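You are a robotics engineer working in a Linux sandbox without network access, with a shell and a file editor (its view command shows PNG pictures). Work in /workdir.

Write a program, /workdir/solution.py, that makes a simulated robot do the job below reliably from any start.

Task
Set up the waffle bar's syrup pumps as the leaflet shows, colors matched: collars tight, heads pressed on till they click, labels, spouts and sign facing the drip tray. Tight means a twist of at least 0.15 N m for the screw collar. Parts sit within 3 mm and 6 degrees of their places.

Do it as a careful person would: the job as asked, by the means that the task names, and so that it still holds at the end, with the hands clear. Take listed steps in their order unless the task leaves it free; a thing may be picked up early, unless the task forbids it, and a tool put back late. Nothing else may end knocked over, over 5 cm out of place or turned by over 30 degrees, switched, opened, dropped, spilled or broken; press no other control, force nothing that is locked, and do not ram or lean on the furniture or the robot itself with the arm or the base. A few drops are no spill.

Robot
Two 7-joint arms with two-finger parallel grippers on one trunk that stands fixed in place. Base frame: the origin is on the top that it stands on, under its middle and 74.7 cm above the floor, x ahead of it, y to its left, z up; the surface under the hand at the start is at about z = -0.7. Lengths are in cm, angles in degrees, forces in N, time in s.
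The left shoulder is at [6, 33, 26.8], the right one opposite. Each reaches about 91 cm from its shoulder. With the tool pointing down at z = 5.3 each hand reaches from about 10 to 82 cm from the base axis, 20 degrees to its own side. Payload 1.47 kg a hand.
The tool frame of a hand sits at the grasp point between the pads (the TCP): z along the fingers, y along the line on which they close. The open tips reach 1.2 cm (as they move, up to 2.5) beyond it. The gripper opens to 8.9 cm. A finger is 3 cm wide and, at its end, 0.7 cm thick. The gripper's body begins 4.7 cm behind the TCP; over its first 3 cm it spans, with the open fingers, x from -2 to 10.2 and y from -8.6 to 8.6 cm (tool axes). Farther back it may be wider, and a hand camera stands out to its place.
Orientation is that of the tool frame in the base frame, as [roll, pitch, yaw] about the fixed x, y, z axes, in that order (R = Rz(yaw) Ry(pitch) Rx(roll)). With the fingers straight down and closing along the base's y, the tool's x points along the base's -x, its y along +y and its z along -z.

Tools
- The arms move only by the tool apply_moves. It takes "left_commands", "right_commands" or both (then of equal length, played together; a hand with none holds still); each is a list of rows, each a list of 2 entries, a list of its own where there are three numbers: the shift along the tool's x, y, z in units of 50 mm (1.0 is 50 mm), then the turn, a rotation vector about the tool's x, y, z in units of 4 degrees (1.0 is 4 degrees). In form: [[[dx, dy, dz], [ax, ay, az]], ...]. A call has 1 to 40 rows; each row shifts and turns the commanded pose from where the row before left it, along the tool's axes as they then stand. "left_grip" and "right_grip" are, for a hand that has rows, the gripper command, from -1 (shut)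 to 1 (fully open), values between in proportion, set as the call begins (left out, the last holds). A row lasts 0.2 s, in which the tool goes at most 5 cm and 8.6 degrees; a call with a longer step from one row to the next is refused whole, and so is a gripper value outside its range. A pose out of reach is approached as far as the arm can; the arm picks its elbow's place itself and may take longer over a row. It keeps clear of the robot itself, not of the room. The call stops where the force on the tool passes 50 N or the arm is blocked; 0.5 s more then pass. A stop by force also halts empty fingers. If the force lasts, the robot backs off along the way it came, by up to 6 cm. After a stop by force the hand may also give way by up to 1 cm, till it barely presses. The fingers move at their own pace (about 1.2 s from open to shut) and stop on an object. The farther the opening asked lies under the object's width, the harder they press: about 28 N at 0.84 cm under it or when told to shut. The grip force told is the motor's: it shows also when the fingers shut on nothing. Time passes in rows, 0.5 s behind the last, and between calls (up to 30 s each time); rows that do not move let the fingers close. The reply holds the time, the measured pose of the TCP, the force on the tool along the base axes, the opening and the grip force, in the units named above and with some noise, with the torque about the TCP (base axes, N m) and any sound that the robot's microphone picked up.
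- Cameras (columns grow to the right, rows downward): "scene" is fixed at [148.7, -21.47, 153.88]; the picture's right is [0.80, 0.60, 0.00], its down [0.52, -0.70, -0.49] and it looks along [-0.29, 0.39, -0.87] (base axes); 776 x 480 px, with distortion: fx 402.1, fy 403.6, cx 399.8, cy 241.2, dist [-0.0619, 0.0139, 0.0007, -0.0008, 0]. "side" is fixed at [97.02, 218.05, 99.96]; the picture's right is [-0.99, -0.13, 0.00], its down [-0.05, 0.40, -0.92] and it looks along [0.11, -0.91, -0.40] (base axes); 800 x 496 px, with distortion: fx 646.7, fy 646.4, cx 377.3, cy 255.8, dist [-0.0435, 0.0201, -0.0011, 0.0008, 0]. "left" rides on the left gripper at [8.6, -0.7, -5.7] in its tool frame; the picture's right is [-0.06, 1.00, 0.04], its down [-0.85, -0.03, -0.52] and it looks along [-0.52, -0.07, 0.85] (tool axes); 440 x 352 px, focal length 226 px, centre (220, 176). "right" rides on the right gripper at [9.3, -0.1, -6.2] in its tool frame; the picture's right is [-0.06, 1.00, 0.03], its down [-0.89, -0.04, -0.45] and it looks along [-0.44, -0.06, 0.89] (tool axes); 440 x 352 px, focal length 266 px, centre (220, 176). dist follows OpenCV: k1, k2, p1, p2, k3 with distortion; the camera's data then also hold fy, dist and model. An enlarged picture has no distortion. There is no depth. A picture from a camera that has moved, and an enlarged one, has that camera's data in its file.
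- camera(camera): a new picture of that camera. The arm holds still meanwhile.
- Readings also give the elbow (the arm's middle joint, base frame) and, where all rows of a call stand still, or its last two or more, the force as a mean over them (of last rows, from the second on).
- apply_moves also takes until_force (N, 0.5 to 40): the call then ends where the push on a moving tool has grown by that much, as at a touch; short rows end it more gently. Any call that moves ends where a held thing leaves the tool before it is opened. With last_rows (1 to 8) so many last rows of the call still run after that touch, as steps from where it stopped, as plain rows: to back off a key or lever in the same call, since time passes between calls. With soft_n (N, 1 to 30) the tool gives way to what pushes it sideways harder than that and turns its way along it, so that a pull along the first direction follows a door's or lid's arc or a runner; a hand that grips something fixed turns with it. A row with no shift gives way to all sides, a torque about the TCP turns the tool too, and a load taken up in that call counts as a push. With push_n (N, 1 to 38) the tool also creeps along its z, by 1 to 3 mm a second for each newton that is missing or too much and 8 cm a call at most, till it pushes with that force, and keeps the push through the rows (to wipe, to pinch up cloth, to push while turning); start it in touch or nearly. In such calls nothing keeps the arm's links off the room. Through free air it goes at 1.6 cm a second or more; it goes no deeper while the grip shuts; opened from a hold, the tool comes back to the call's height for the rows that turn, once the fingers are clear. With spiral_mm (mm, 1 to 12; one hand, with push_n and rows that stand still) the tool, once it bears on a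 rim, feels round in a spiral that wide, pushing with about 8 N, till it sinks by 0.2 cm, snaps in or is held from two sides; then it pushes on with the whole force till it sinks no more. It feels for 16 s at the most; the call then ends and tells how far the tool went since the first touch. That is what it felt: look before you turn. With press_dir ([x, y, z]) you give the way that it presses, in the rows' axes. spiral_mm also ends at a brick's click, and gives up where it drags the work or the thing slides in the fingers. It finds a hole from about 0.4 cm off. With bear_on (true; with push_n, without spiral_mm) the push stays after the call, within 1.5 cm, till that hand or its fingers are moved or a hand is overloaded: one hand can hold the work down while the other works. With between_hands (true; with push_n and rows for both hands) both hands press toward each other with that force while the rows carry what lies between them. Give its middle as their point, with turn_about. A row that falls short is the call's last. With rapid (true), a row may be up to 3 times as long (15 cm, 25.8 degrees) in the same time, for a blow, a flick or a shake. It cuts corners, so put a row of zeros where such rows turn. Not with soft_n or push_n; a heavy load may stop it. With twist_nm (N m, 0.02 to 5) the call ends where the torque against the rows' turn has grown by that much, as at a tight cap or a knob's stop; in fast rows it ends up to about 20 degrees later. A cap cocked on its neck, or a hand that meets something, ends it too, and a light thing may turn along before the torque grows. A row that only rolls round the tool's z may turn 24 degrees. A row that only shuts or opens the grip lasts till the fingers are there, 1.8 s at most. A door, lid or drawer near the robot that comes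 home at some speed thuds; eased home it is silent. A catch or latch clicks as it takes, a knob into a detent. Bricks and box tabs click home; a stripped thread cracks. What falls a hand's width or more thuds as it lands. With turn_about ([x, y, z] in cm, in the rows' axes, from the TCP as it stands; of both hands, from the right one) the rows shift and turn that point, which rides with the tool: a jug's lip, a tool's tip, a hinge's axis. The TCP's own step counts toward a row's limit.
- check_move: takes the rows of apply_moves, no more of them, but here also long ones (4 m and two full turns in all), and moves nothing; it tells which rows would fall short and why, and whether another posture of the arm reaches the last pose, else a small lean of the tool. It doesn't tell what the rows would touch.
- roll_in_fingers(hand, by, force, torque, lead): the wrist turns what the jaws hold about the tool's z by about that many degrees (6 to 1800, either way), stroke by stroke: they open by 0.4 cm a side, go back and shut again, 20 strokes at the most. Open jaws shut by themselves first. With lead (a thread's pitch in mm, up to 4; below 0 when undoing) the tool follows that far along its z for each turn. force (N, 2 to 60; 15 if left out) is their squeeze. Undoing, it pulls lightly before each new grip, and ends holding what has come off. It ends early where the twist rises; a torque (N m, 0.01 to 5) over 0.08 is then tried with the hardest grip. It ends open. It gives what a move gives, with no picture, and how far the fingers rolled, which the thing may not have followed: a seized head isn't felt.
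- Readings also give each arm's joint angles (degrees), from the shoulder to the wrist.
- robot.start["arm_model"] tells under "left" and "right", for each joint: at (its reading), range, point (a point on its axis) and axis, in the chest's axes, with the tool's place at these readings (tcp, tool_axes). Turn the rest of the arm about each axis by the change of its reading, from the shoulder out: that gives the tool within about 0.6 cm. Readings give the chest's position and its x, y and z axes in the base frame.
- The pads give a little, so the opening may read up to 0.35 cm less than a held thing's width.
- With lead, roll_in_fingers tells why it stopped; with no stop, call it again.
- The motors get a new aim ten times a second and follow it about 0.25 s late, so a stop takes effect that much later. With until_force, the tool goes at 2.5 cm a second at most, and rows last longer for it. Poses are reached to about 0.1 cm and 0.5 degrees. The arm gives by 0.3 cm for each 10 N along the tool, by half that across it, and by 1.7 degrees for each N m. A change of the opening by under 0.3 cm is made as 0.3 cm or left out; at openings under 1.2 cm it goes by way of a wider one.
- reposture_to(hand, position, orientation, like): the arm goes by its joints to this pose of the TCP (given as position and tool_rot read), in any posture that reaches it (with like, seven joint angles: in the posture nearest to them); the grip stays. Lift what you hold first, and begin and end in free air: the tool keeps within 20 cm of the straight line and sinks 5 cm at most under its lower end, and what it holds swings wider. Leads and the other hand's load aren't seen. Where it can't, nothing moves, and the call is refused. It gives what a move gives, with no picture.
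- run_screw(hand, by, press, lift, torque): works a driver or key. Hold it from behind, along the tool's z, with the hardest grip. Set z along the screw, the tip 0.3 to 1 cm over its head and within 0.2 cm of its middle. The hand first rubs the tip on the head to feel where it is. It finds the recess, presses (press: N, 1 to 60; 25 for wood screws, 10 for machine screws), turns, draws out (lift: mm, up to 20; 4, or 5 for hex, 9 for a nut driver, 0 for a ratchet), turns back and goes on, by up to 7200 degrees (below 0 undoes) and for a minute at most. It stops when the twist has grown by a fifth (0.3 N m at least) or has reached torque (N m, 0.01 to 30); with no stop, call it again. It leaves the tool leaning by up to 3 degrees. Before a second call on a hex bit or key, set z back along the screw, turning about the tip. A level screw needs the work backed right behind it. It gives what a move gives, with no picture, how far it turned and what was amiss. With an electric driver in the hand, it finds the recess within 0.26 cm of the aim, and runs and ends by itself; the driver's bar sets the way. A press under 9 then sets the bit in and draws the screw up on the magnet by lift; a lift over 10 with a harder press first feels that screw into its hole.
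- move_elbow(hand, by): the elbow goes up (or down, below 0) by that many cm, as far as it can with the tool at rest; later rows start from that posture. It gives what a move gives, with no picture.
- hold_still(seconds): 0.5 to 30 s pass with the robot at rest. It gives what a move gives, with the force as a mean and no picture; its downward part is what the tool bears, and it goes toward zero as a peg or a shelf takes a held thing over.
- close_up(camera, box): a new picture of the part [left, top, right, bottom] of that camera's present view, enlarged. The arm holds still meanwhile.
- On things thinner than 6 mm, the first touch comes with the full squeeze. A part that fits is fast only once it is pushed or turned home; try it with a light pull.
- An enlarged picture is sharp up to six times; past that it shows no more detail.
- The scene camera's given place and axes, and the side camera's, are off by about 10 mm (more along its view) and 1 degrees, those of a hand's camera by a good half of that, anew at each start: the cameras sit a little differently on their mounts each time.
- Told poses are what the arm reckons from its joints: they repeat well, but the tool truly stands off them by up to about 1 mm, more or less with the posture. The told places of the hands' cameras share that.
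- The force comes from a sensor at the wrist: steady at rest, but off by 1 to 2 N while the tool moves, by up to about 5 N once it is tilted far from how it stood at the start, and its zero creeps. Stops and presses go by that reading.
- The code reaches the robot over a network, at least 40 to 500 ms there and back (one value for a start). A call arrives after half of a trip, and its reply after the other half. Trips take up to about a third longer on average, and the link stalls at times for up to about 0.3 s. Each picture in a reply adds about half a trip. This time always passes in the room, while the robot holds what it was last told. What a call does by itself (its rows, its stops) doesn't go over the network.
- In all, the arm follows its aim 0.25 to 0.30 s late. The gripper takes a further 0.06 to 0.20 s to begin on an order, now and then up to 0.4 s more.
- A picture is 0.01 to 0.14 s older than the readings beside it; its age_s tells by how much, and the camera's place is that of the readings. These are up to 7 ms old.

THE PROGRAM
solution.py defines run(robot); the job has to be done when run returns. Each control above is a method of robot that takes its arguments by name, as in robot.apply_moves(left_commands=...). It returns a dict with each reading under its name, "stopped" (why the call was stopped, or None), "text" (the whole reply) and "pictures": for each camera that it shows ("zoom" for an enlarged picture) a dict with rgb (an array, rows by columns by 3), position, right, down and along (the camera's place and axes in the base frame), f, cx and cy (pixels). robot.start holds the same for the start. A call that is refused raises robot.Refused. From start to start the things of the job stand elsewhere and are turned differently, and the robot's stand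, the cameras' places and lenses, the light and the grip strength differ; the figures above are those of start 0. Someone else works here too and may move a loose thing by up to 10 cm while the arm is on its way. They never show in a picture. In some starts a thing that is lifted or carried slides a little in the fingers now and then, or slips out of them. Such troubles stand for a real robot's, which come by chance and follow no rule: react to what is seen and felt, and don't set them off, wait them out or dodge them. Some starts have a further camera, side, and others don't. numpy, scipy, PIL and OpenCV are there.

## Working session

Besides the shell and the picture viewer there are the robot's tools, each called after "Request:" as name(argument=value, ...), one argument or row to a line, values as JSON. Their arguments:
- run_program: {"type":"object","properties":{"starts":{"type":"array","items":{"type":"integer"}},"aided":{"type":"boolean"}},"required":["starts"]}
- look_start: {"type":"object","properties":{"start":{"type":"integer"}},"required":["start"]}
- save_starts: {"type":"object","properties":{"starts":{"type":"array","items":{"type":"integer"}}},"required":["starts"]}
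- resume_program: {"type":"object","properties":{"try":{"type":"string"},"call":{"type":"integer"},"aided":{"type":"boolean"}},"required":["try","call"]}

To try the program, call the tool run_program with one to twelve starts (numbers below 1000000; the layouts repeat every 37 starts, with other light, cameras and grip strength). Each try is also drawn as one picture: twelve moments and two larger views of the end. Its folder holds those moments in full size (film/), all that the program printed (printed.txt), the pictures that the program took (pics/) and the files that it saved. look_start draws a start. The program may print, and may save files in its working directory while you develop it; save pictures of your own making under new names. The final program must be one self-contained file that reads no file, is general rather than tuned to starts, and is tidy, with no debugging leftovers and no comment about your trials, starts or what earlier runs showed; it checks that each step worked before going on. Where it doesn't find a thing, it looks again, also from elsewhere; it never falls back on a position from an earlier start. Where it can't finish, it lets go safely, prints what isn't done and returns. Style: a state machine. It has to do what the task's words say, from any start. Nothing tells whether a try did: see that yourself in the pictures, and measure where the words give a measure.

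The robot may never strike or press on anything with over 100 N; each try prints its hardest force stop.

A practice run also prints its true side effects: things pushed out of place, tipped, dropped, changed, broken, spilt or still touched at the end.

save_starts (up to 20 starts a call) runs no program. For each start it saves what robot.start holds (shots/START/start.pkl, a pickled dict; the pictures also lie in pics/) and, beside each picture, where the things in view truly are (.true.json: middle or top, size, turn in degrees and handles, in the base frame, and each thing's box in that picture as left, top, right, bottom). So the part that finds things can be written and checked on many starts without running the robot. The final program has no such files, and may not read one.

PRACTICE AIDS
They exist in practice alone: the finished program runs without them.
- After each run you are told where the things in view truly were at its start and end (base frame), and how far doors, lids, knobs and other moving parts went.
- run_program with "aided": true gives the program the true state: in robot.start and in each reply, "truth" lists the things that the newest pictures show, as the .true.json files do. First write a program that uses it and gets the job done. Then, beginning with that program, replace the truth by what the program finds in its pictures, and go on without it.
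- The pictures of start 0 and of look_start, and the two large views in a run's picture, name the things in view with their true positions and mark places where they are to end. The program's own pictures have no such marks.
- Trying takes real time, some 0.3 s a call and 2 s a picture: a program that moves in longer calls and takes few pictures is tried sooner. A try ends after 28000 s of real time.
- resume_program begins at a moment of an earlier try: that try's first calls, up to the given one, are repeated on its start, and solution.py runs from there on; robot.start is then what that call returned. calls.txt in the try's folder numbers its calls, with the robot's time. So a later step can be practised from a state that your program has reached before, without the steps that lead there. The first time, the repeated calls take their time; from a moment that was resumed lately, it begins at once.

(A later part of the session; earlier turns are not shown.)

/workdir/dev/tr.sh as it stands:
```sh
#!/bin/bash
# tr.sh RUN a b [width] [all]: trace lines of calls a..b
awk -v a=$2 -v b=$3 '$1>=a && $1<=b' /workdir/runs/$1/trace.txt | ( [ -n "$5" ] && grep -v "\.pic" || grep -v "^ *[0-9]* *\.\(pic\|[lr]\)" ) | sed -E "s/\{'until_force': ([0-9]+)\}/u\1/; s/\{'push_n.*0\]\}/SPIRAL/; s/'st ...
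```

```bash
cd /workdir && sed -n 330,700p src/p8_job.py
```

```text
    def take_stock(self):
        """Looks closely at the doubtful parts, and for the lacking ones, since they may be in the way."""
        for part in sorted(self.things, key=lambda thing: -thing.middle[1]):
            if part.doubtful and part.name in FITTINGS:
                part.doubtful = False
                self.examine(part, LIKELY * 0.93 ** self.seeks)
        return self.seek if self.lacking() and self.seeks < 2 else self.choose

    def seek(self):
        """Looks for the lacking parts in among the holders, and then over the whole table again."""
        spot = carry(self.board, np.mean(TUBES, 0))[:2]
        self.seeks += 1
        self.use(self.nearer(spot))
        views = self.look_round(spot, 5)
        for name, colour, count in self.lacking():
            self.note(name, colour, count, views, [area_round(spot, reach) for reach in (6, 10, 14)], least=0.5 * 0.9 ** self.seeks)
        if self.lacking():
            self.note_lacking(self.next_tour())
        return self.take_stock

    def choose(self):
        """Takes the next place of the leaflet's present step, and a part for it."""
        waiting = [place for place in self.places if not place.done]
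        if not waiting:
            return self.inspect if self.inspections < 2 else self.finish
        self.place = place = min((each for each in waiting if each.name == waiting[0].name), key=lambda each: each.tries // 3)
        if place.tries > TRIES + 1:
            return self.finish
        taken = [each.part for each in self.places]
        loose = [thing for thing in self.things if (thing.name, thing.colour) == (place.name, place.colour) and thing not in taken]
        place.part = place.part or max(loose, key=lambda thing: thing.middle[2], default=None)
        place.tries += not place.part
        return self.locate if place.part else self.seek

    def locate(self):
        """Sees exactly how the part lies."""
        place, part = self.place, self.place.part
        if part.gone:
            self.things.remove(part)
            return self.trace
        if not self.examine(part, LIKELY * 0.9 ** place.tries):
            place.tries += 1
            return self.trace
        while part.name in MARKS:
            part.pose, sure = marked_way(part, self.views, self.besides(part))
            if sure or len(self.views) > 5:
                break
            self.views.append(self.look_at(part, self.views, -part.pose[:3, 1]))
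        if place.bears() and not (place.secured and place.holds()):
            return self.tighten if part.name == "collar" else self.aim_spout
        place.done = place.holds()
        return self.choose if place.done else self.plan

    def trace(self):
        """Looks for a part round where it last was."""
        place, last, spot = self.place, self.place.part.pose, np.clip(self.place.part.middle[:2], *TABLE)
        place.part, place.secured = None, False
        self.note(place.name, place.colour, 1, self.look_round(spot), [area_round(spot, 16)], [last, place.seat])
        return self.choose

    def plan(self):
        """Chooses the arm and the grasp: to set the part in, else to lay it elsewhere if that helps, else to hand it over."""
        place, part = self.place, self.place.part
        if place.fitting.spins is ALL_ROUND:
            part.pose = frame(part.pose[:3, 3], Z + 0.01 * X, part.pose[:3, 2])
        obstacles, bare = self.obstacles(part, arms=False), self.obstacles(*self.things, arms=False)
        lowest = carry(part.pose, part.shape.corners)[:, 2].min()
        handy = Thing(part.name, part.shape, shift(*(self.caddy.middle - part.middle)[:2], self.board[2, 3] - lowest) @ part.pose)

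        def setting(arm, grasp):
            return plan_place(arm, inverse(grasp.pose), grasp.width, place, obstacles)[0]

        def passing(arm, grasp):
            return plan_meeting(arm, self.other(arm), inverse(grasp.pose), grasp.width, place, obstacles)[0]

        def shifting(arm, grasp):
            return np.linalg.norm(grasp.pose[:3, 3] - part.shape.middle) / 3

        def purposes():
            yield setting
            ill_placed = plan_pick(self.arm, handy, GRASPS[part.name], bare, [], setting)[0] < np.inf
            yield from (shifting, passing) if ill_placed else (passing, shifting)

        for purpose in purposes():
            grasps = GRASPS[part.name] + PASSES.get(part.name, []) * (purpose is not setting)
            for arm in (self.arm, self.other(self.arm)):
                cost, self.grasp, self.opening = plan_pick(arm, part, grasps, obstacles, place.failed, purpose)
                if cost < np.inf:
                    self.use(arm)
                    self.aside = purpose is shifting
                    return self.pick
        self.opening = OPEN
        raise Trouble("there is no way to grasp the part")

    def pick(self):
        """Makes sure that the part is still there, grasps it and lifts it."""
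        arm, part, grasp = self.arm, self.place.part, self.grasp
        hover = grasp.pose @ shift(z=min(carry(inverse(grasp.pose), part.shape.corners)[:, 2].min(), 0) - 4)
        arm.grip(max(self.opening, 5))
        self.place.failed.append(part.pose @ grasp.pose)
        self.travel(part.pose @ hover)
        view, others = arm.shoot(surroundings(part, 2)), self.besides(part)
        pose, share = fit(part.shape, part.pose, [view], others, 0.6, (0.5, 0.5, 0.03, 0.5, 0.5, 3))
        _, before = fit(part.shape, part.pose, self.views, others, 0.2)
        least = (0.3 if part.name == "collar" else 0.6) * 0.85 ** self.place.tries * before
        if view.shows(sprinkle(part), others).mean() > 0.3 and (share < least or gap(pose, part.pose)[0] > 0.5):
            raise Trouble("the part is not where it was")
        if view.lens is self.views[0].lens:
            self.refine(part, self.views + [view])
        else:
            part.pose = pose
        self.lie, self.place.secured = part.pose, False
        self.seize(hover)
        self.place.failed.pop()
        if arm.line(shift(z=3.5) @ arm.aim, 0.5, until_force=20):
            arm.line(shift(z=-gap(arm.pose, self.lie @ grasp.pose)[0]) @ arm.aim, 0.5, until_force=20)
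            self.let_go()
            raise Trouble("the part is caught")
        return self.put_down if self.aside else self.carry_over

    def seize(self, hover):
        """Moves in on the part from a pose beside it and shuts the fingers on it."""
        arm, part, grasp = self.arm, self.place.part, self.grasp
        goal = part.pose @ grasp.pose
        arm.grip(self.opening)
        arm.line(part.pose @ hover)
        if arm.line(goal, 0.3, until_force=5):
            if gap(arm.pose, goal)[0] > 0.3:
                raise Trouble("the fingers met something")
            arm.line(arm.aim @ shift(z=-0.15))
        arm.grip(0)
        if abs(arm.width - grasp.width) > min(0.3, 0.6 * grasp.width):
            part.gone = arm.width < 0.4 * grasp.width
            self.ghosts += [part] * part.gone
            raise Trouble("the fingers did not get the part")
        arm.held, arm.held_width = part, arm.width
        arm.hold = shift(*(inverse(arm.pose) @ goal)[:3, 3] * (1, 0, 1)) @ inverse(grasp.pose)
        arm.imprint = Imprint(part.shape, arm.hold, arm.shoot(surroundings(part, 1.5)))

    def carry_over(self):
        """Brings the part over its place and lines it up by the hand's camera."""
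        arm, place, self.arm.heard = self.arm, self.place, ""
        for _ in range(4):
            cost, spin, opening = plan_place(arm, arm.hold, arm.held_width, place, self.obstacles())
            if cost == np.inf:
                return self.hand_over
            over = turn(spin * Z) @ shift(z=place.fitting.entry + 1.5)
            self.travel(place.seat @ over @ inverse(arm.hold))
            self.follow_caddy([arm.shoot()])
            if not self.review_hold():
                break
        self.goal, self.opening = place.seat @ turn(spin * Z), opening
        arm.line(shift(z=place.fitting.entry + 0.7) @ self.goal @ inverse(arm.hold), 0.3, until_force=5)
        return self.insert

    def hand_over(self):
        """Passes the part to the other hand, which takes it so that it can be set in."""
        giver, taker, part = self.arm, self.other(self.arm), self.place.part
        cost, pose, self.grasp = plan_meeting(giver, taker, giver.hold, giver.held_width, self.place, self.obstacles(arms=False))
        if cost == np.inf:
            return self.put_down
        self.travel(pose @ inverse(giver.hold))
        self.review_hold()
        self.arm, self.opening, hover = taker, self.grasp.width + 1.4, self.grasp.pose @ shift(z=-7)
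        taker.grip(OPEN)
        self.travel(part.pose @ hover)
        view = taker.shoot(surroundings(part, 2))
        part.pose, share = fit(part.shape, part.pose, [view], self.besides(part), 0.6, (0.2, 0.2, 0.05, 0.3, 0.3, 2), taker.pose)
        giver.rows([STILL], giver.aim)
        self.seize(hover)
        giver.held, self.lie = None, self.place.seat
        giver.grip(giver.width + 1.2)
        giver.line(giver.aim @ shift(z=-8), 1.0)
        self.use(taker)
        return self.carry_over

    def put_down(self):
        """Lays the held part on a free spot of the board, to be grasped anew."""
        arm, obstacles, shape = self.arm, self.obstacles(), self.arm.held.shape
        tool, self.opening = self.lie @ inverse(arm.hold), arm.held_width + 1.2
        middle = carry(self.lie, shape.middle)
        self.place.tries += 1
        spots = carry(self.board, box(range(-32, 40, 3), range(-22, 3, 3), [middle[2] - self.board[2, 3] + 1 - arm.height(obstacles, tool)]))
        tools = [shift(*spot - middle) @ tool for spot in spots]
        costs = (strain_up_to(CRUISE, arm, tools, obstacles) + np.linalg.norm(spots - middle, axis=1) / 20
                 + 4 * ramp(obstacles.tree.query(spots)[0], 11, 4) + [9 * ramp(arm.room(obstacles, each), 2, 1) for each in tools])
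        self.travel(*(shift(z=CRUISE - 1) @ tools[i] for i in np.argsort(costs)[:5]))
        self.set_free()
        return self.choose

    def set_free(self):
        """Lowers the held part until it bears, and lets go."""
        self.arm.line(shift(z=-0.6 - self.arm.height(self.obstacles(), self.arm.aim)) @ self.arm.aim, 0.2, until_force=4)
        self.let_go()

    def let_go(self):
        """Opens the fingers and draws them back."""
        arm = self.arm
        arm.held = None
        arm.grip(max(self.opening, arm.width + 0.6))
        arm.line(arm.aim @ shift(z=-5), 1.0)

    def above_seat(self):
        return self.arm.held.pose[2, 3] - self.goal[2, 3]

    def insert(self):
        """Lowers the part into its place, feeling for the opening where it lands on the rim."""
        arm, place, snug = self.arm, self.place, self.place.fitting.snug
        arm.line(shift(z=-0.5) @ self.goal @ inverse(arm.hold), 0.12, until_force=4)
        if self.above_seat() > snug:
            felt = arm.rows([STILL] * 4, push_n=10, spiral_mm=4, press_dir=list(-arm.pose[2, :3]))
            if self.above_seat() > snug + 0.4 * ("sank" in str(felt)) and "snap" not in arm.heard:
                raise Trouble("the part does not go in")
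        pose = place.part.pose
        if place.name == "head":
            arm.bear_down(16)
            place.secured = "snap" in arm.heard
        self.let_go()
        place.part.pose = placed(self.goal, (*pose[:2, 3], self.goal[2, 3]))
        return self.check if place.secured else {"collar": self.tighten, "head": self.press}.get(place.name, self.check)

    def over_pump(self, tips, width):
        """The easiest pose with the tool straight down on the part's axis and its fingertips so high over the seat."""
        spot = shift(*self.place.part.pose[:2, 3], self.place.seat[2, 3] + tips + reach_of_tips(width))
        tools = [spot @ turn(spin * Z) @ DOWN for spin in ALL_ROUND]
        costs = strain(self.arm, tools, self.obstacles()) + 1.5 * (self.arm.chain.solve(tools)[0][:, 6] > -10)
        return tools[np.argmin(costs + [gap(tool, self.arm.aim)[1] / 180 for tool in tools])]

    def tighten(self):
        """Screws the collar down until the twist rises; one that came tight too soon is undone first."""
        arm, place = self.arm, self.place
        tool, self.opening = self.over_pump(0.95, 3.73), 5.5
        arm.grip(self.opening)
        self.travel(shift(z=5) @ tool)
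        if arm.line(tool, 0.4, until_force=5):
            raise Trouble("the fingers met something")
        for by in [-360] * place.secured + [540] * 3:
            reply = arm.call("roll_in_fingers", hand=arm.side, by=by, force=15, torque=TWIST if by > 0 else 3 * TWIST, lead=3 * np.sign(by))
            place.secured = by > 0 and "rose to the torque" in str(why_stopped(reply))
            if place.secured:
                break
        self.let_go()
        if not place.secured:
            raise Trouble("the collar does not come tight")
        return self.check

    def aim_spout(self):
        """Turns a head on its stem until its spout faces the tray."""
        arm, place, part = self.arm, self.place, self.place.part
        if place.misfit()[2] > 3:
            part.pose, self.opening = frame(part.pose[:3, 3], part.pose[:3, 0], Z), 5.0
            grasps = GRASPS["head"][:2]
            self.grasp = grasps[np.argmin(strain(arm, [part.pose @ grasp.pose for grasp in grasps], self.obstacles()))]
            hover = shift(z=5) @ self.grasp.pose
            self.travel(part.pose @ hover)
            self.seize(hover)
            arm.held, part.pose = None, placed(place.seat, part.pose[:3, 3])
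            arm.line(part.pose @ inverse(arm.hold), twist_nm=0.3)
            self.let_go()
        return self.press

    def press(self):
        """Presses on the head with the shut fingertips until it clicks."""
        arm, place, self.arm.heard = self.arm, self.place, ""
        tool = self.over_pump(2.1, 0)
        arm.grip(0)
        self.travel(shift(z=3) @ tool)
        if not arm.line(tool, 0.15, until_force=4):
            raise Trouble("the head is not on its stem")
        arm.bear_down(20 if place.secured else 41)
        arm.line(shift(z=5) @ tool, 1.0)
        place.secured = place.secured or "snap" in arm.heard or place.tries > 2
        if not place.secured:
            raise Trouble("the head does not click")
        return self.check

    def check(self):
        """Looks whether the part sits at its place."""
        place, part, views, wide = self.place, self.place.part, [], []
        while len(views) < 2:
            views.append(self.look_at(part, views, None if views else -self.caddy.pose[:3, 1]))
            wide.append(self.arm.shoot())
        self.follow_caddy(wide)
        others = self.besides(part)
        score, part.pose = search(part.name, part.colour, views, others, self.board, (), [part.pose, placed(part.pose, place.seat[:3, 3])])[0]
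        self.refine(part, views)
        marked, sure = marked_way(part, views, others) if part.name in MARKS else (part.pose, True)
        if score < POSSIBLE or not place.holds() or sure and gap(marked, part.pose)[1] > 45:
            raise Trouble("the part does not sit right")
        place.done = True
        return self.choose

    def inspect(self):
        """Looks once more whether all parts still sit at their places."""
        self.inspections += 1
        points, views = np.vstack([sprinkle(place.part)[::10] for place in self.places]), []
        for side in (-1, 0, 1):
            views.append(self.look(points, points, 28, views, self.caddy.pose[:3, :3] @ (side, -1, 1)))
        self.follow_caddy(views)
        for place in self.places:
            pose, share = fit(place.part.shape, place.part.pose, views, self.besides(place.part), 0.6, (0.2, 0.2, 0.2, 1, 1, 5))
            hidden = place.name in ("tray", "barrel")
            place.done = hidden or share > 0.15 and place.part.shape.stray(pose, place.part.pose) < 0.5
        return self.finish if all(place.done for place in self.places) else self.choose

    def recover(self):
        """Gets clear after a setback."""
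        if not self.places:
            return self.survey if self.setbacks < 4 else self.finish
        arm = self.arm
        if not arm.held and arm.room(self.obstacles(), arm.pose) < 1.2:
            self.let_go()
        if self.other(arm).held:
            self.use(self.other(arm))
            return self.put_down
        if not arm.held:
            return self.choose
        spot = self.caddy.middle[:2]
        if self.place.tries % 2 and self.place.tries < TRIES:
            self.follow_caddy(self.look_round(spot), [area_round(spot, 26)])
            return self.carry_over
        return self.put_down

    def finish(self):
        """Lets go of what is held and takes both hands out of the way."""
        for self.arm in (self.arm, self.other(self.arm)):
            if self.arm.held:
                self.set_free()
            self.park()


def run(robot):
    Job(robot).run()
```

```bash
cd /workdir && cat src/p3_arm.py src/p6_move.py && cat dev/t_plan.py dev/full.py
```

```text
# ------------------------------------------------------------------ arms

SPINE, LINK_RADIUS, SHOULDER_RADIUS = [1, 3, 5, 6], 6.0, 5.3


class Chain:
    """An arm's kinematics, for many postures at once.

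    The shoulder's housing stands out inward; with the first joint under the angle named shy it may brush something.
    """

    def __init__(self, model, chest, chest_axes):
        axes = np.array(chest_axes)
        self.zero = np.array(model["at"])
        self.limits = np.array(model["range"])
        self.points = np.array(chest) + np.array(model["point"]) @ axes
        self.axes = unit(np.array(model["axis"]) @ axes)
        tool = np.array(model["tool_axes"]) @ axes
        self.tool = frame(np.array(chest) + np.array(model["tcp"]) @ axes, tool[0], tool[2])
        self.shy = 24.0

    def mind(self, thing):
        """Sets how far the shoulder can turn outward before its housing gets to a thing."""
        angles = np.arange(24, -91, -3)
        housings = self.points[0] + [turn(each * self.axes[0])[:3, 1] * -8.5 * np.sign(self.points[0, 1]) for each in angles]
        clear = cKDTree(carry(thing.pose, thing.shape.skin)).query(housings)[0] > LINK_RADIUS
        self.shy = float(angles[max(np.cumprod(clear).sum() - 1, 0)])

    def forward(self, joints):
        """Tool poses, and a point on each joint's axis with its direction."""
        R, p = np.tile(np.eye(3), (len(joints), 1, 1)), np.zeros((len(joints), 3))
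        points, axes = [], []
        for k in range(7):
            points.append(R @ self.points[k] + p)
            axes.append(R @ self.axes[k])
            R = R @ Rotation.from_rotvec(np.outer(joints[:, k] - self.zero[k], self.axes[k]), degrees=True).as_matrix()
            p = points[-1] - R @ self.points[k]
        T = np.tile(np.eye(4), (len(joints), 1, 1))
        T[:, :3, :3], T[:, :3, 3] = R, p
        return T @ self.tool, np.stack(points, 1), np.stack(axes, 1)

    def solve(self, goals):
        """Elbow-up postures for these tool poses, which of them get there, points along their links, and where the upper arm bulges."""
        goals = np.array(goals)
        out = goals[:, :3, 3] - 24.7 * goals[:, :3, 2] - self.points[0]
        rest = np.tile([0.0, 5, 0, 100, 0, 80, 0], (len(goals), 1))
        bearing = np.degrees(np.arctan2(out[:, 1], out[:, 0])) * self.axes[0, 2]
        rest[:, 0] = np.maximum(bearing, self.shy + 3)
        rest[:, 2] = bearing - rest[:, 0]
        springs = np.where(rest[:, 2:3] < 0, [0.8, 0, 0, 0, 0, 0, 0], [0.2, 0, 0.2, 0, 0.1, 0, 0])
        joints = rest.copy()
        T, _, axes = self.forward(joints)
        seen = np.einsum("nji,nj->ni", T[:, :3, :3], goals[:, :3, 0])
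        joints[:, 6] = np.degrees(np.arctan2(seen[:, 1], seen[:, 0])) * np.sum(axes[:, 6] * T[:, :3, 2], 1)
        for step in range(30):
            T, points, axes = self.forward(joints)
            twist = Rotation.from_matrix(goals[:, :3, :3] @ T[:, :3, :3].transpose(0, 2, 1)).as_rotvec()
            miss = np.hstack([goals[:, :3, 3] - T[:, :3, 3], 25 * twist])
            J = np.concatenate([np.cross(axes, T[:, None, :3, 3] - points), 25 * axes], 2)
            pull = np.radians(rest - joints) * springs * (step < 20)
            wanted = miss - np.einsum("nkd,nk->nd", J, pull)
            move = pull + (J @ np.linalg.solve(J.transpose(0, 2, 1) @ J + 4 * np.eye(6), wanted[..., None]))[..., 0]
            joints += np.degrees(move / np.maximum(1, np.abs(move).max(1, keepdims=True) / 0.35))
            joints[:, :6] = np.clip(joints[:, :6], self.limits[:6, 0] + 6, self.limits[:6, 1] - 6)
            joints[:, 3] = np.maximum(joints[:, 3], 36)
        joints[:, 6] = (joints[:, 6] + 180) % 360 - 180
        bulges = points[:, 1] - 7 * np.sign(self.points[0, 1]) * axes[:, 1] + 4 * unit(points[:, 2] - points[:, 1])
        return joints, np.linalg.norm(miss, axis=1) < 0.15, points[:, SPINE], bulges


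# ------------------------------------------------------------------ moving

OPEN, CRUISE = 8.9, 11.5
PICTURE = np.array([440, 352])
STILL = [[0, 0, 0], [0, 0, 0]]
RISES = (0, 4, 9, 15, 22)


class Obstacles:
    """The table, the board and the things to keep clear of."""

    def __init__(self, board, things):
        self.board, self.things = board, things
        self.cloud = np.vstack([carry(thing.pose, thing.shape.skin) for thing in things])
        self.tree = cKDTree(self.cloud[np.concatenate([np.full(len(thing.shape.skin), thing.shape is not PEDESTAL) for thing in things])])

    def room(self, shape, pose, most=2.0):
        """How far a shape stays from the things."""
        corners = carry(pose, shape.corners)
        near = self.cloud[((self.cloud > corners.min(0) - most) & (self.cloud < corners.max(0) + most)).all(1)]
        return shape.distance(carry(inverse(pose), near)).min(initial=most)

    def headroom(self, shape, pose):
        """How far a shape stays from the board and the table."""
        return over_floor(self.board, carry(pose, shape.corners)).min()

    def link_room(self, spines):
        """How far arms stay from everything; each is given by a chain of points along its links."""
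        beads = np.stack([spines[:, k] * (1 - share) + spines[:, k + 1] * share for k in range(3) for share in np.linspace(0.16, 1, 7)])
        apart = np.minimum(self.tree.query(beads, distance_upper_bound=15)[0], beads[..., 2] - self.board[2, 3])
        return np.minimum(apart[:3].min(0) - SHOULDER_RADIUS, apart[3:].min(0) - LINK_RADIUS)


def why_stopped(reply):
    return reply.get("stopped") or next((key for key in reply if "out of reach" in key), None)


class Arm:
    """One arm with its gripper and camera; both arms share the readings."""

    def __init__(self, robot, side, readings):
        self.robot, self.side, self.readings = robot, side, readings
        self.chain = Chain(readings["arm_model"][side], readings["chest position"], readings["chest axes"])
        self.shoulder, self.aim = self.chain.points[0], self.pose
        self.outward = np.sign(self.shoulder[1])
        picture = readings["pictures"][side]
        self.mount = inverse(self.pose) @ frame(picture["position"], picture["right"], picture["along"])
        self.focus, self.lens = picture["f"], Lens()
        self.held, self.hold, self.imprint, self.held_width, self.heard = None, None, None, 0.0, ""

    def reading(self, name):
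        return np.array(self.readings[f"{self.side}_{name}"])

    @property
    def pose(self):
        T = shift(*self.reading("position"))
        T[:3, :3] = Rotation.from_euler("xyz", self.reading("tool_rot"), degrees=True).as_matrix()
        return T

    @property
    def width(self):
        return float(self.reading("gripper_width"))

    def body(self):
        """The links and the gripper, as things."""
        spine = self.chain.forward(self.reading("joint angles")[None])[1][0, SPINE]
        links = Shape([("vague", rod(a, b, LINK_RADIUS)) for a, b in zip(spine, spine[1:])], [spine], grain=2.5)
        return [Thing("links", links, np.eye(4)), Thing("hand", hand(self.width), self.pose)]

    def call(self, control, aim=None, **arguments):
        """Calls the robot, keeping its readings, its commanded pose and its sounds; what is held has to stay held."""
        reply = getattr(self.robot, control)(**arguments)
        self.readings.update(reply)
        self.aim = self.pose if aim is None or why_stopped(reply) else aim
        self.heard += str(reply.get("heard") or "")
        if self.held:
            self.held.pose = self.pose @ self.hold
            if "left the tool" in str(why_stopped(reply)) or self.width < max(self.held_width - 1.1, self.held_width * 0.4):
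                self.held.gone, self.held = True, None
                raise Trouble("the part slipped out of the fingers")
        return reply

    def rows(self, rows, aim=None, **options):
        return why_stopped(self.call("apply_moves", aim, **{f"{self.side}_commands": rows}, **options))

    def line(self, goal, step=2.0, **options):
        """Moves straight to a pose in rows of about this step; gives why it was stopped, if it was."""
        length, swing = gap(self.aim, goal)
        poses = [blend(self.aim, goal, share) for share in np.linspace(0, 1, int(max(length / step, swing / 6)) + 2)]
        for first in range(0, len(poses) - 1, 40):
            leg = poses[first:first + 41]
            rows = [[list((inverse(a) @ b)[:3, 3] / 5), list(turn_between(a, b) / 4)] for a, b in zip(leg, leg[1:])]
            stopped = self.rows(rows, leg[-1], **options)
            if stopped:
                return stopped
        return None

    def swing(self, goal, joints, stages):
        """Moves to a pose by the joints, in so many stages; gives why it was stopped, if it was."""
        postures = np.linspace(self.reading("joint angles"), joints, stages + 1)[1:]
        for pose, posture in zip([*self.chain.forward(postures)[0][:-1], goal], postures):
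            stopped = why_stopped(self.call("reposture_to", pose, hand=self.side, position=list(pose[:3, 3]), like=list(posture),
                                            orientation=list(Rotation.from_matrix(pose[:3, :3]).as_euler("xyz", degrees=True))))
            if stopped:
                return stopped
        return None

    def grip(self, width):
        self.rows([STILL], self.aim, **{f"{self.side}_grip": float(np.clip(2 * width / OPEN - 1, -1, 1))})

    def bear_down(self, most):
        """Pushes down harder and harder, giving way sideways, until something clicks or the push is this hard."""
        rest = self.reading("force")
        for _ in range(int(6 + most / 3)):
            force = self.reading("force") - rest
            if "snap" in self.heard or force[2] > most or self.line(shift(*0.025 * force[:2], -0.2) @ self.aim):
                break
        self.line(self.pose)

    def bodies(self, pose):
        return [(hand(self.width), pose)] + ([(self.held.shape, pose @ self.hold)] if self.held else [])

    def room(self, obstacles, pose):
        """How far the gripper and what it holds would stay from the things."""
        return min(obstacles.room(*body) for body in self.bodies(pose))

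    def height(self, obstacles, pose):
        """How far the gripper and what it holds would stay over the board."""
        return min(carry(at, shape.corners)[:, 2].min() for shape, at in self.bodies(pose)) - obstacles.board[2, 3]

    def can_swing(self, obstacles, start, end):
        """Whether the joints can go straight from one posture to another, high over all that may lie about."""
        poses, points, _ = self.chain.forward(np.linspace(start, end, int(np.abs((end - start) * [3, 3, 2, 3, 2, 2, 1]).max() / 10) + 2))
        return (obstacles.link_room(points[:, SPINE]).min() > 0
                and all(self.height(obstacles, pose) > CRUISE - 1.2 for pose in poses)
                and all(self.room(obstacles, pose) > 1.2 for pose in poses))

    def route(self, goal, obstacles, level):
        """The lowest way to a pose from some level up: the poses and postures to swing through between rising and sinking."""
        ends = [shift(z=max(CRUISE - self.height(obstacles, pose), 0) + rise) @ pose for pose in (self.aim, goal) for rise in RISES]
        bends = [shift(x, y * self.outward, 36) @ turn(spin * Z) @ DOWN for x, y in ((48, 30), (54, 5)) for spin in (180, 90, -90)]
        poses, count = ends + bends, len(RISES)
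        joints, reached, *_ = self.chain.solve(poses)
        joints[:count, 6] += 360 * np.round((self.reading("joint angles")[6] - joints[:count, 6]) / 360)
        if not reached[0]:
            joints[0], reached[0] = self.reading("joint angles"), True
        usable = [k for k, pose in enumerate(poses) if reached[k] and self.room(obstacles, pose) > 1.2]
        pairs = sorted(((a, b) for a in usable for b in usable if a < count <= b < 2 * count and a + b - count >= level),
                       key=lambda pair: pair[0] ** 2 + (pair[1] - count) ** 2)
        free = functools.lru_cache(maxsize=None)(lambda a, b: self.can_swing(obstacles, joints[a], joints[b]))
        for way in pairs + [(a, bend, b) for a, b in pairs for bend in usable if bend >= 2 * count]:
            if all(map(free, way, way[1:])):
                return [(poses[k], joints[k]) for k in way]
        raise NoWay(f"the {self.side} arm has no free way")

    def travel(self, goal, obstacles):
        """Goes to a pose: straight up, over by the joints, and gently down."""
        for level, stages in ((0, 1), (0, 3), (2, 6), (4, 6), (6, 1)):
            (top, _), *swings = self.route(goal, obstacles, level)
            stopped = gap(top, self.aim)[0] > 0.3 and self.line(top)
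            try:
                for pose, joints in swings:
                    stopped = stopped or self.swing(pose, joints, stages)
            except self.robot.Refused:
                continue
            stopped = stopped or gap(goal, self.aim)[0] > 0.01 and self.line(goal, 0.5, until_force=10)
            if stopped:
                raise Trouble(f"the {self.side} arm did not get there: {stopped}")
            return
        raise NoWay(f"the {self.side} arm has no free way")

    def facing(self, eye):
        """The tool's pose that puts the camera at this pose."""
        return eye @ inverse(self.mount)

    def shoot(self, points=None):
        """A view from the hand's camera, enlarged on these points."""
        low, high = np.zeros(2), PICTURE
        if points is not None:
            seen = carry(inverse(self.pose @ self.mount @ self.lens.offset), points)
            pixels = np.clip(PICTURE / 2 + self.focus * seen[:, :2] / np.maximum(seen[:, 2:], 1), 0, PICTURE)
            half = PICTURE / 2 * max(np.max(np.ptp(pixels, axis=0) / PICTURE), 0.25)
            middle = np.clip((pixels.min(0) + pixels.max(0)) / 2, half, PICTURE - half)
            low, high = middle - half, middle + half
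        picture = self.call("close_up", self.aim, camera=self.side, box=[round(float(v), 2) for v in (*low, *high)])["pictures"]["zoom"]
        return View(picture, self.lens, self.mount, self.width)
"""python -m dev.t_plan RUN n: why no grasp?"""
from dev.full import *
job,calls,st=load(sys.argv[1],int(sys.argv[2])); B=inverse(job.board); part=job.place.part; place=job.place
print(st['name'],part.name,carry(B,part.pose[:3,3]).round(2),(B@part.pose)[:3,2].round(2))
for t in job.things:
    if t is not part and np.linalg.norm(t.middle-part.middle)<13: print('  near',t.name,carry(B,t.pose[:3,3]).round(2),(B@t.pose)[:3,2].round(2))
if place.fitting.spins is ALL_ROUND: part.pose = frame(part.pose[:3, 3], Z + 0.01 * X, part.pose[:3, 2])
O=job.obstacles(part,arms=False); arm=job.arm
for nm,G in (('grasps',GRASPS[part.name]),('passes',PASSES.get(part.name,[]))):
    a=[g for g in G if angle((part.pose@g.pose)[:3,2],-Z)<66]; b=[g for g in a if O.headroom(hand(g.width),part.pose@g.pose)>.15]
    if not b: print(nm,len(G),len(a),0); continue
    T=[part.pose@g.pose for g in b]; c=strain_up_to(CRUISE,arm,T,O)
    R=np.array([[O.room(hand(g.width),t),O.room(hand(g.width+.7),t),min(O.room(hand(g.width+.7),s@t) for s in back_along(t)+[shift(z=2),shift(z=5)])] for g,t in zip(b,T)])
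    print(nm,len(G),len(a),len(b),np.isfinite(c).sum(),(R>0).sum(0))
    for i in np.argsort(-R.min(1))[:4]: print('   ',R[i].round(2),c[i].round(1),pv(B@T[i]),round(plan_place(arm,inverse(b[i].pose),b[i].width,place,O)[0],1))
V=pics(job,calls,st['n']-7,st['n'])
montage([draw(v,job.things,job.things) for v in V],len(V),'tmp/m.png',None,.5)
"""src + dev wrapper, importable offline."""
import glob, sys
sys.path.insert(0,'/workdir')
_src = '\n'.join(open(f).read() for f in sorted(glob.glob('/workdir/src/p*.py'))) + '\nRESUME=None\n' + open('/workdir/dev/wrap.py').read()
open('/workdir/tmp/full.py','w').write(_src)
exec(compile(_src, '/workdir/tmp/full.py', 'exec'))
Dev.out = None; _log = log
def log(*a):
    if Dev.out: _log(*a)
from dev.mont import montage
def draw(view, things, others=(), scale=2, colour=(0,255,0)):
    im = cv2.resize(view.rgb, None, fx=scale, fy=scale, interpolation=cv2.INTER_CUBIC)
    for t in things:
        w = view.outline(t.shape, t.pose, [o for o in others if o is not t])
        for p in view.project(carry(t.pose, t.shape.points[w]))[0] * scale - 0.5:
            cv2.circle(im, tuple((p * 16).astype(int)), 12, colour, -1, cv2.LINE_AA, 4)
    return im
def load(run, n):
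    """job as it was at the last state change at or before call n, and the calls."""
    folder = '/workdir/runs/' + run
    calls = {c[0]: c for c in records(folder + '/calls.pkl')}
    st = [s for s in records(folder + '/states.pkl') if s['n'] <= n][-1]
    readings = {}
    for k in sorted(calls):
        if k <= st['n'] and isinstance(calls[k][3], dict): readings.update(calls[k][3])
    job, st = restore(folder, n, None, readings)
    return job, calls, st
def pics(job, calls, a, b):
    return [view_of(calls[k], job.arms[calls[k][2]['camera'] == 'left']) for k in sorted(calls) if a <= k <= b and calls[k][1] == 'close_up']
```

```bash
cd /workdir; ls; ls runs* tries* 2>/dev/null | head -80
```

```text
__pycache__
dev
mk.sh
old
pics
runs
shots
solution.py
src
start0
tmp
runs:
000_fake10
000_fake19
000_fake2
000_fake3
000_fake9
003_start0
004_start0
005_start0
007_start0
008_start0
009_start2
010_start1
010_start10
010_start11
010_start12
010_start19
010_start3
010_start4
010_start5
010_start6
010_start7
010_start8
010_start9
011_start1
012_start0
013_start0
014_start0
015_start0
016_start1
017_start0
017_start3
018_start0
018_start3
019_start0
020_start0
021_start0
026_start149
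026_start150
026_start151
026_start156
026_start158
026_start162
026_start165
026_start166
026_start167
026_start175
026_start176
026_start182
027_start196
027_start197
027_start198
027_start200
027_start201
027_start204
027_start205
027_start206
027_start207
027_start208
027_start209
027_start210
028_start235
028_start239
028_start241
028_start246
028_start248
028_start251
028_start252
028_start253
028_start254
028_start255
028_start257
028_start258
029_start259
029_start260
029_start261
029_start262
029_start263
029_start264
029_start265
```

```bash
cd /workdir && export OMP_NUM_THREADS=1 && python -m dev.t_plan 030_start314 241 && cp tmp/m.png tmp/m314.png && dev/tr.sh 030_start314 200 250 170 | cut -c1-170 | head -70
```

```text
plan crock [-34.51   9.83   1.56] [-0.15 -0.91  0.39]
  near sign [-31.39   0.55   0.32] [-0. -0.  1.]
grasps 80 16 14 6 [0 0 0]
    [-0.23 -0.23 -0.23] inf [-35.34   4.7    5.46] z[ 0.02  0.12 -0.99] yaw80.6 inf
    [-0.23 -0.23 -0.23] 0.0 [-35.34   4.7    5.46] z[ 0.02  0.12 -0.99] yaw-99.4 inf
    [-0.32 -0.32 -0.32] inf [-35.33   4.78   4.76] z[ 0.02  0.12 -0.99] yaw80.6 inf
    [-0.32 -0.32 -0.32] 0.3 [-35.33   4.78   4.76] z[ 0.02  0.12 -0.99] yaw-99.4 inf
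passes 64 8 6 0 [6 6 6]
    [2. 2. 2.] inf [-34.7    8.62   3.29] z[-0.07 -0.38 -0.92] yaw-99.3 inf
    [2. 2. 2.] inf [-34.7    8.62   3.29] z[-0.07 -0.38 -0.92] yaw80.7 inf
    [2. 2. 2.] inf [-34.65   8.89   3.93] z[-0.07 -0.38 -0.92] yaw-99.3 inf
    [2. 2. 2.] inf [-34.65   8.89   3.93] z[-0.07 -0.38 -0.92] yaw80.7 inf
 200 == check [blue crock] right 828s
 208 caddy 2 share 0.59 [-0.06 0.21] 0.0 stray 0.23 ERR[-0.07 0.2 0.07] tilt 0.0/0 yaw 96.0
 208 search crock blue [0.99] [40.79 -0.3 2. ] z[-0.01 0. 1. ] yaw95.9 ERR[-0.06 0.02 0. ] tilt 0.6/0 yaw 96.0 0.1s
 208 refine crock [40.72 -0.27 2.01] z[-0. 0. 1.] yaw95.5 ERR[-0.08 0.03 0.01] tilt 0.0/0 yaw 96.0
 208 marked [40.72 -0.27 2.01] z[-0. 0. 1.] yaw95.5 True
 208 misfit [0.18 0.06 0.07]
 208 == choose [blue crock] right 838s
 208 == locate [red crock] right 838s
 214 search crock red [1.13, 0.33, 0.26, 0.21] [32.88 -35.18 0.02] z[0. -0. 1.] yaw1.8 ERR[-0. 0.02 0.02] tilt 0.2/0 yaw 2.0 1.5s
 214 refine crock [32.9 -35.18 0.07] z[0. -0. 1.] yaw1.9 ERR[0. 0.02 0.07] tilt 0.0/0 yaw 2.0
 214 marked [32.9 -35.18 0.07] z[0. -0. 1.] yaw1.9 True
 214 misfit [44.08 2. 93.7 ]
 214 == plan [red crock] right 848s
 214 plan_pick right 1.1 [32.9 -35.18 6.59] z[-0. 0. -1.] yaw91.9 7.6000000000000005 0.2s
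 214 == pick [red crock] right 848s
 218 fit pick 1 share 0.45 [0.02 -0.06 -0.02] 0.5
 218 fit pick 3 share 0.47 [-0.01 0. -0.06] 0.2
 218 refine crock [32.91 -35.19 0.07] z[0. 0. 1.] yaw1.8 ERR[0.01 0.01 0.07] tilt 0.0/0 yaw 2.0
 223 fit __init__ 1 share 0.53 [0.01 -0.03 -0.04] 0.9
 224 == carry_over [red crock] right 870s
 225 !r apply 5 [32.92, -35.13, 18.21] [-180.0, -0.2, 91.9] F [0.6, 0.3, -0.5] w 1.56 {'the held thing left the tool'}
 225 TROUBLE the part slipped out of the fingers
 225 == recover [red crock] right 873s
 227 == choose [red crock] right 877s
 227 == locate [red crock] right 877s
 227 == trace [red crock] right 877s
 235 search crock red [1.08, 0.22, 0.17, 0.16] [34.29 -35.65 2.43] z[0.92 -0.05 0.39] yaw-93.0 ERR[0.04 0.02 0.07] tilt 67.3/67 yaw -4.0 1.7s
 235 == choose [red crock] right 889s
 235 == locate [red crock] right 889s
 241 search crock red [1.22, 0.27, 0.24, 0.22] [34.27 -35.62 2.44] z[0.92 -0.06 0.39] yaw-4.2 ERR[0.01 0.01 0.08] tilt 67.2/67 yaw -4.0 2.1s
 241 refine crock [34.27 -35.62 2.44] z[0.92 -0.06 0.39] yaw-4.5 ERR[0.01 0.01 0.08] tilt 67.2/67 yaw -4.0
 241 marked [34.27 -35.62 2.44] z[0.92 -0.06 0.39] yaw-4.5 True
 241 misfit [44.26 6.43 114.92]
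 241 == plan [red crock] right 904s
 241 plan_pick right inf None None 0.1s
 241 plan_pick left inf None None 0.0s
 241 plan_pick right 4.2 [45.63 3.91 6.33] z[-0.6 0.04 -0.8 ] yaw-4.0 7.6000000000000005 0.2s
 241 plan_pick right inf None None 0.1s
 241 plan_pick left inf None None 0.0s
 241 plan_pick right inf None None 0.1s
 241 plan_pick left inf None None 0.0s
 241 TROUBLE there is no way to grasp the part
 241 == recover [red crock] right 905s
 241 == choose [red crock] right 905s
 241 == locate [red crock] right 905s
 247 search crock red [1.32, 0.29, 0.21, 0.15] [34.31 -35.63 2.45] z[0.92 -0.06 0.39] yaw-4.0 ERR[0.05 0.01 0.09] tilt 67.2/67 yaw -4.0 2.0s
 247 refine crock [34.31 -35.63 2.45] z[0.92 -0.06 0.39] yaw-4.0 ERR[0.05 0.01 0.09] tilt 67.2/67 yaw -4.0
 247 marked [34.31 -35.63 2.45] z[0.92 -0.06 0.39] yaw-4.0 True
 247 misfit [44.27 6.43 114.75]
 247 == plan [red crock] right 918s
 247 plan_pick right inf None None 0.1s
 247 plan_pick left inf None None 0.0s
 247 plan_pick right 4.2 [45.63 3.91 6.33] z[-0.6 0.04 -0.8 ] yaw-3.8 7.6000000000000005 0.2s
 247 plan_pick right inf None None 0.1s
 247 plan_pick left inf None None 0.0s
 247 plan_pick right inf None None 0.1s
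 247 plan_pick left inf None None 0.0s
 247 TROUBLE there is no way to grasp the part
 247 == recover [red crock] right 919s
 247 == choose [red crock] right 919s
 247 == locate [red crock] right 919s
```

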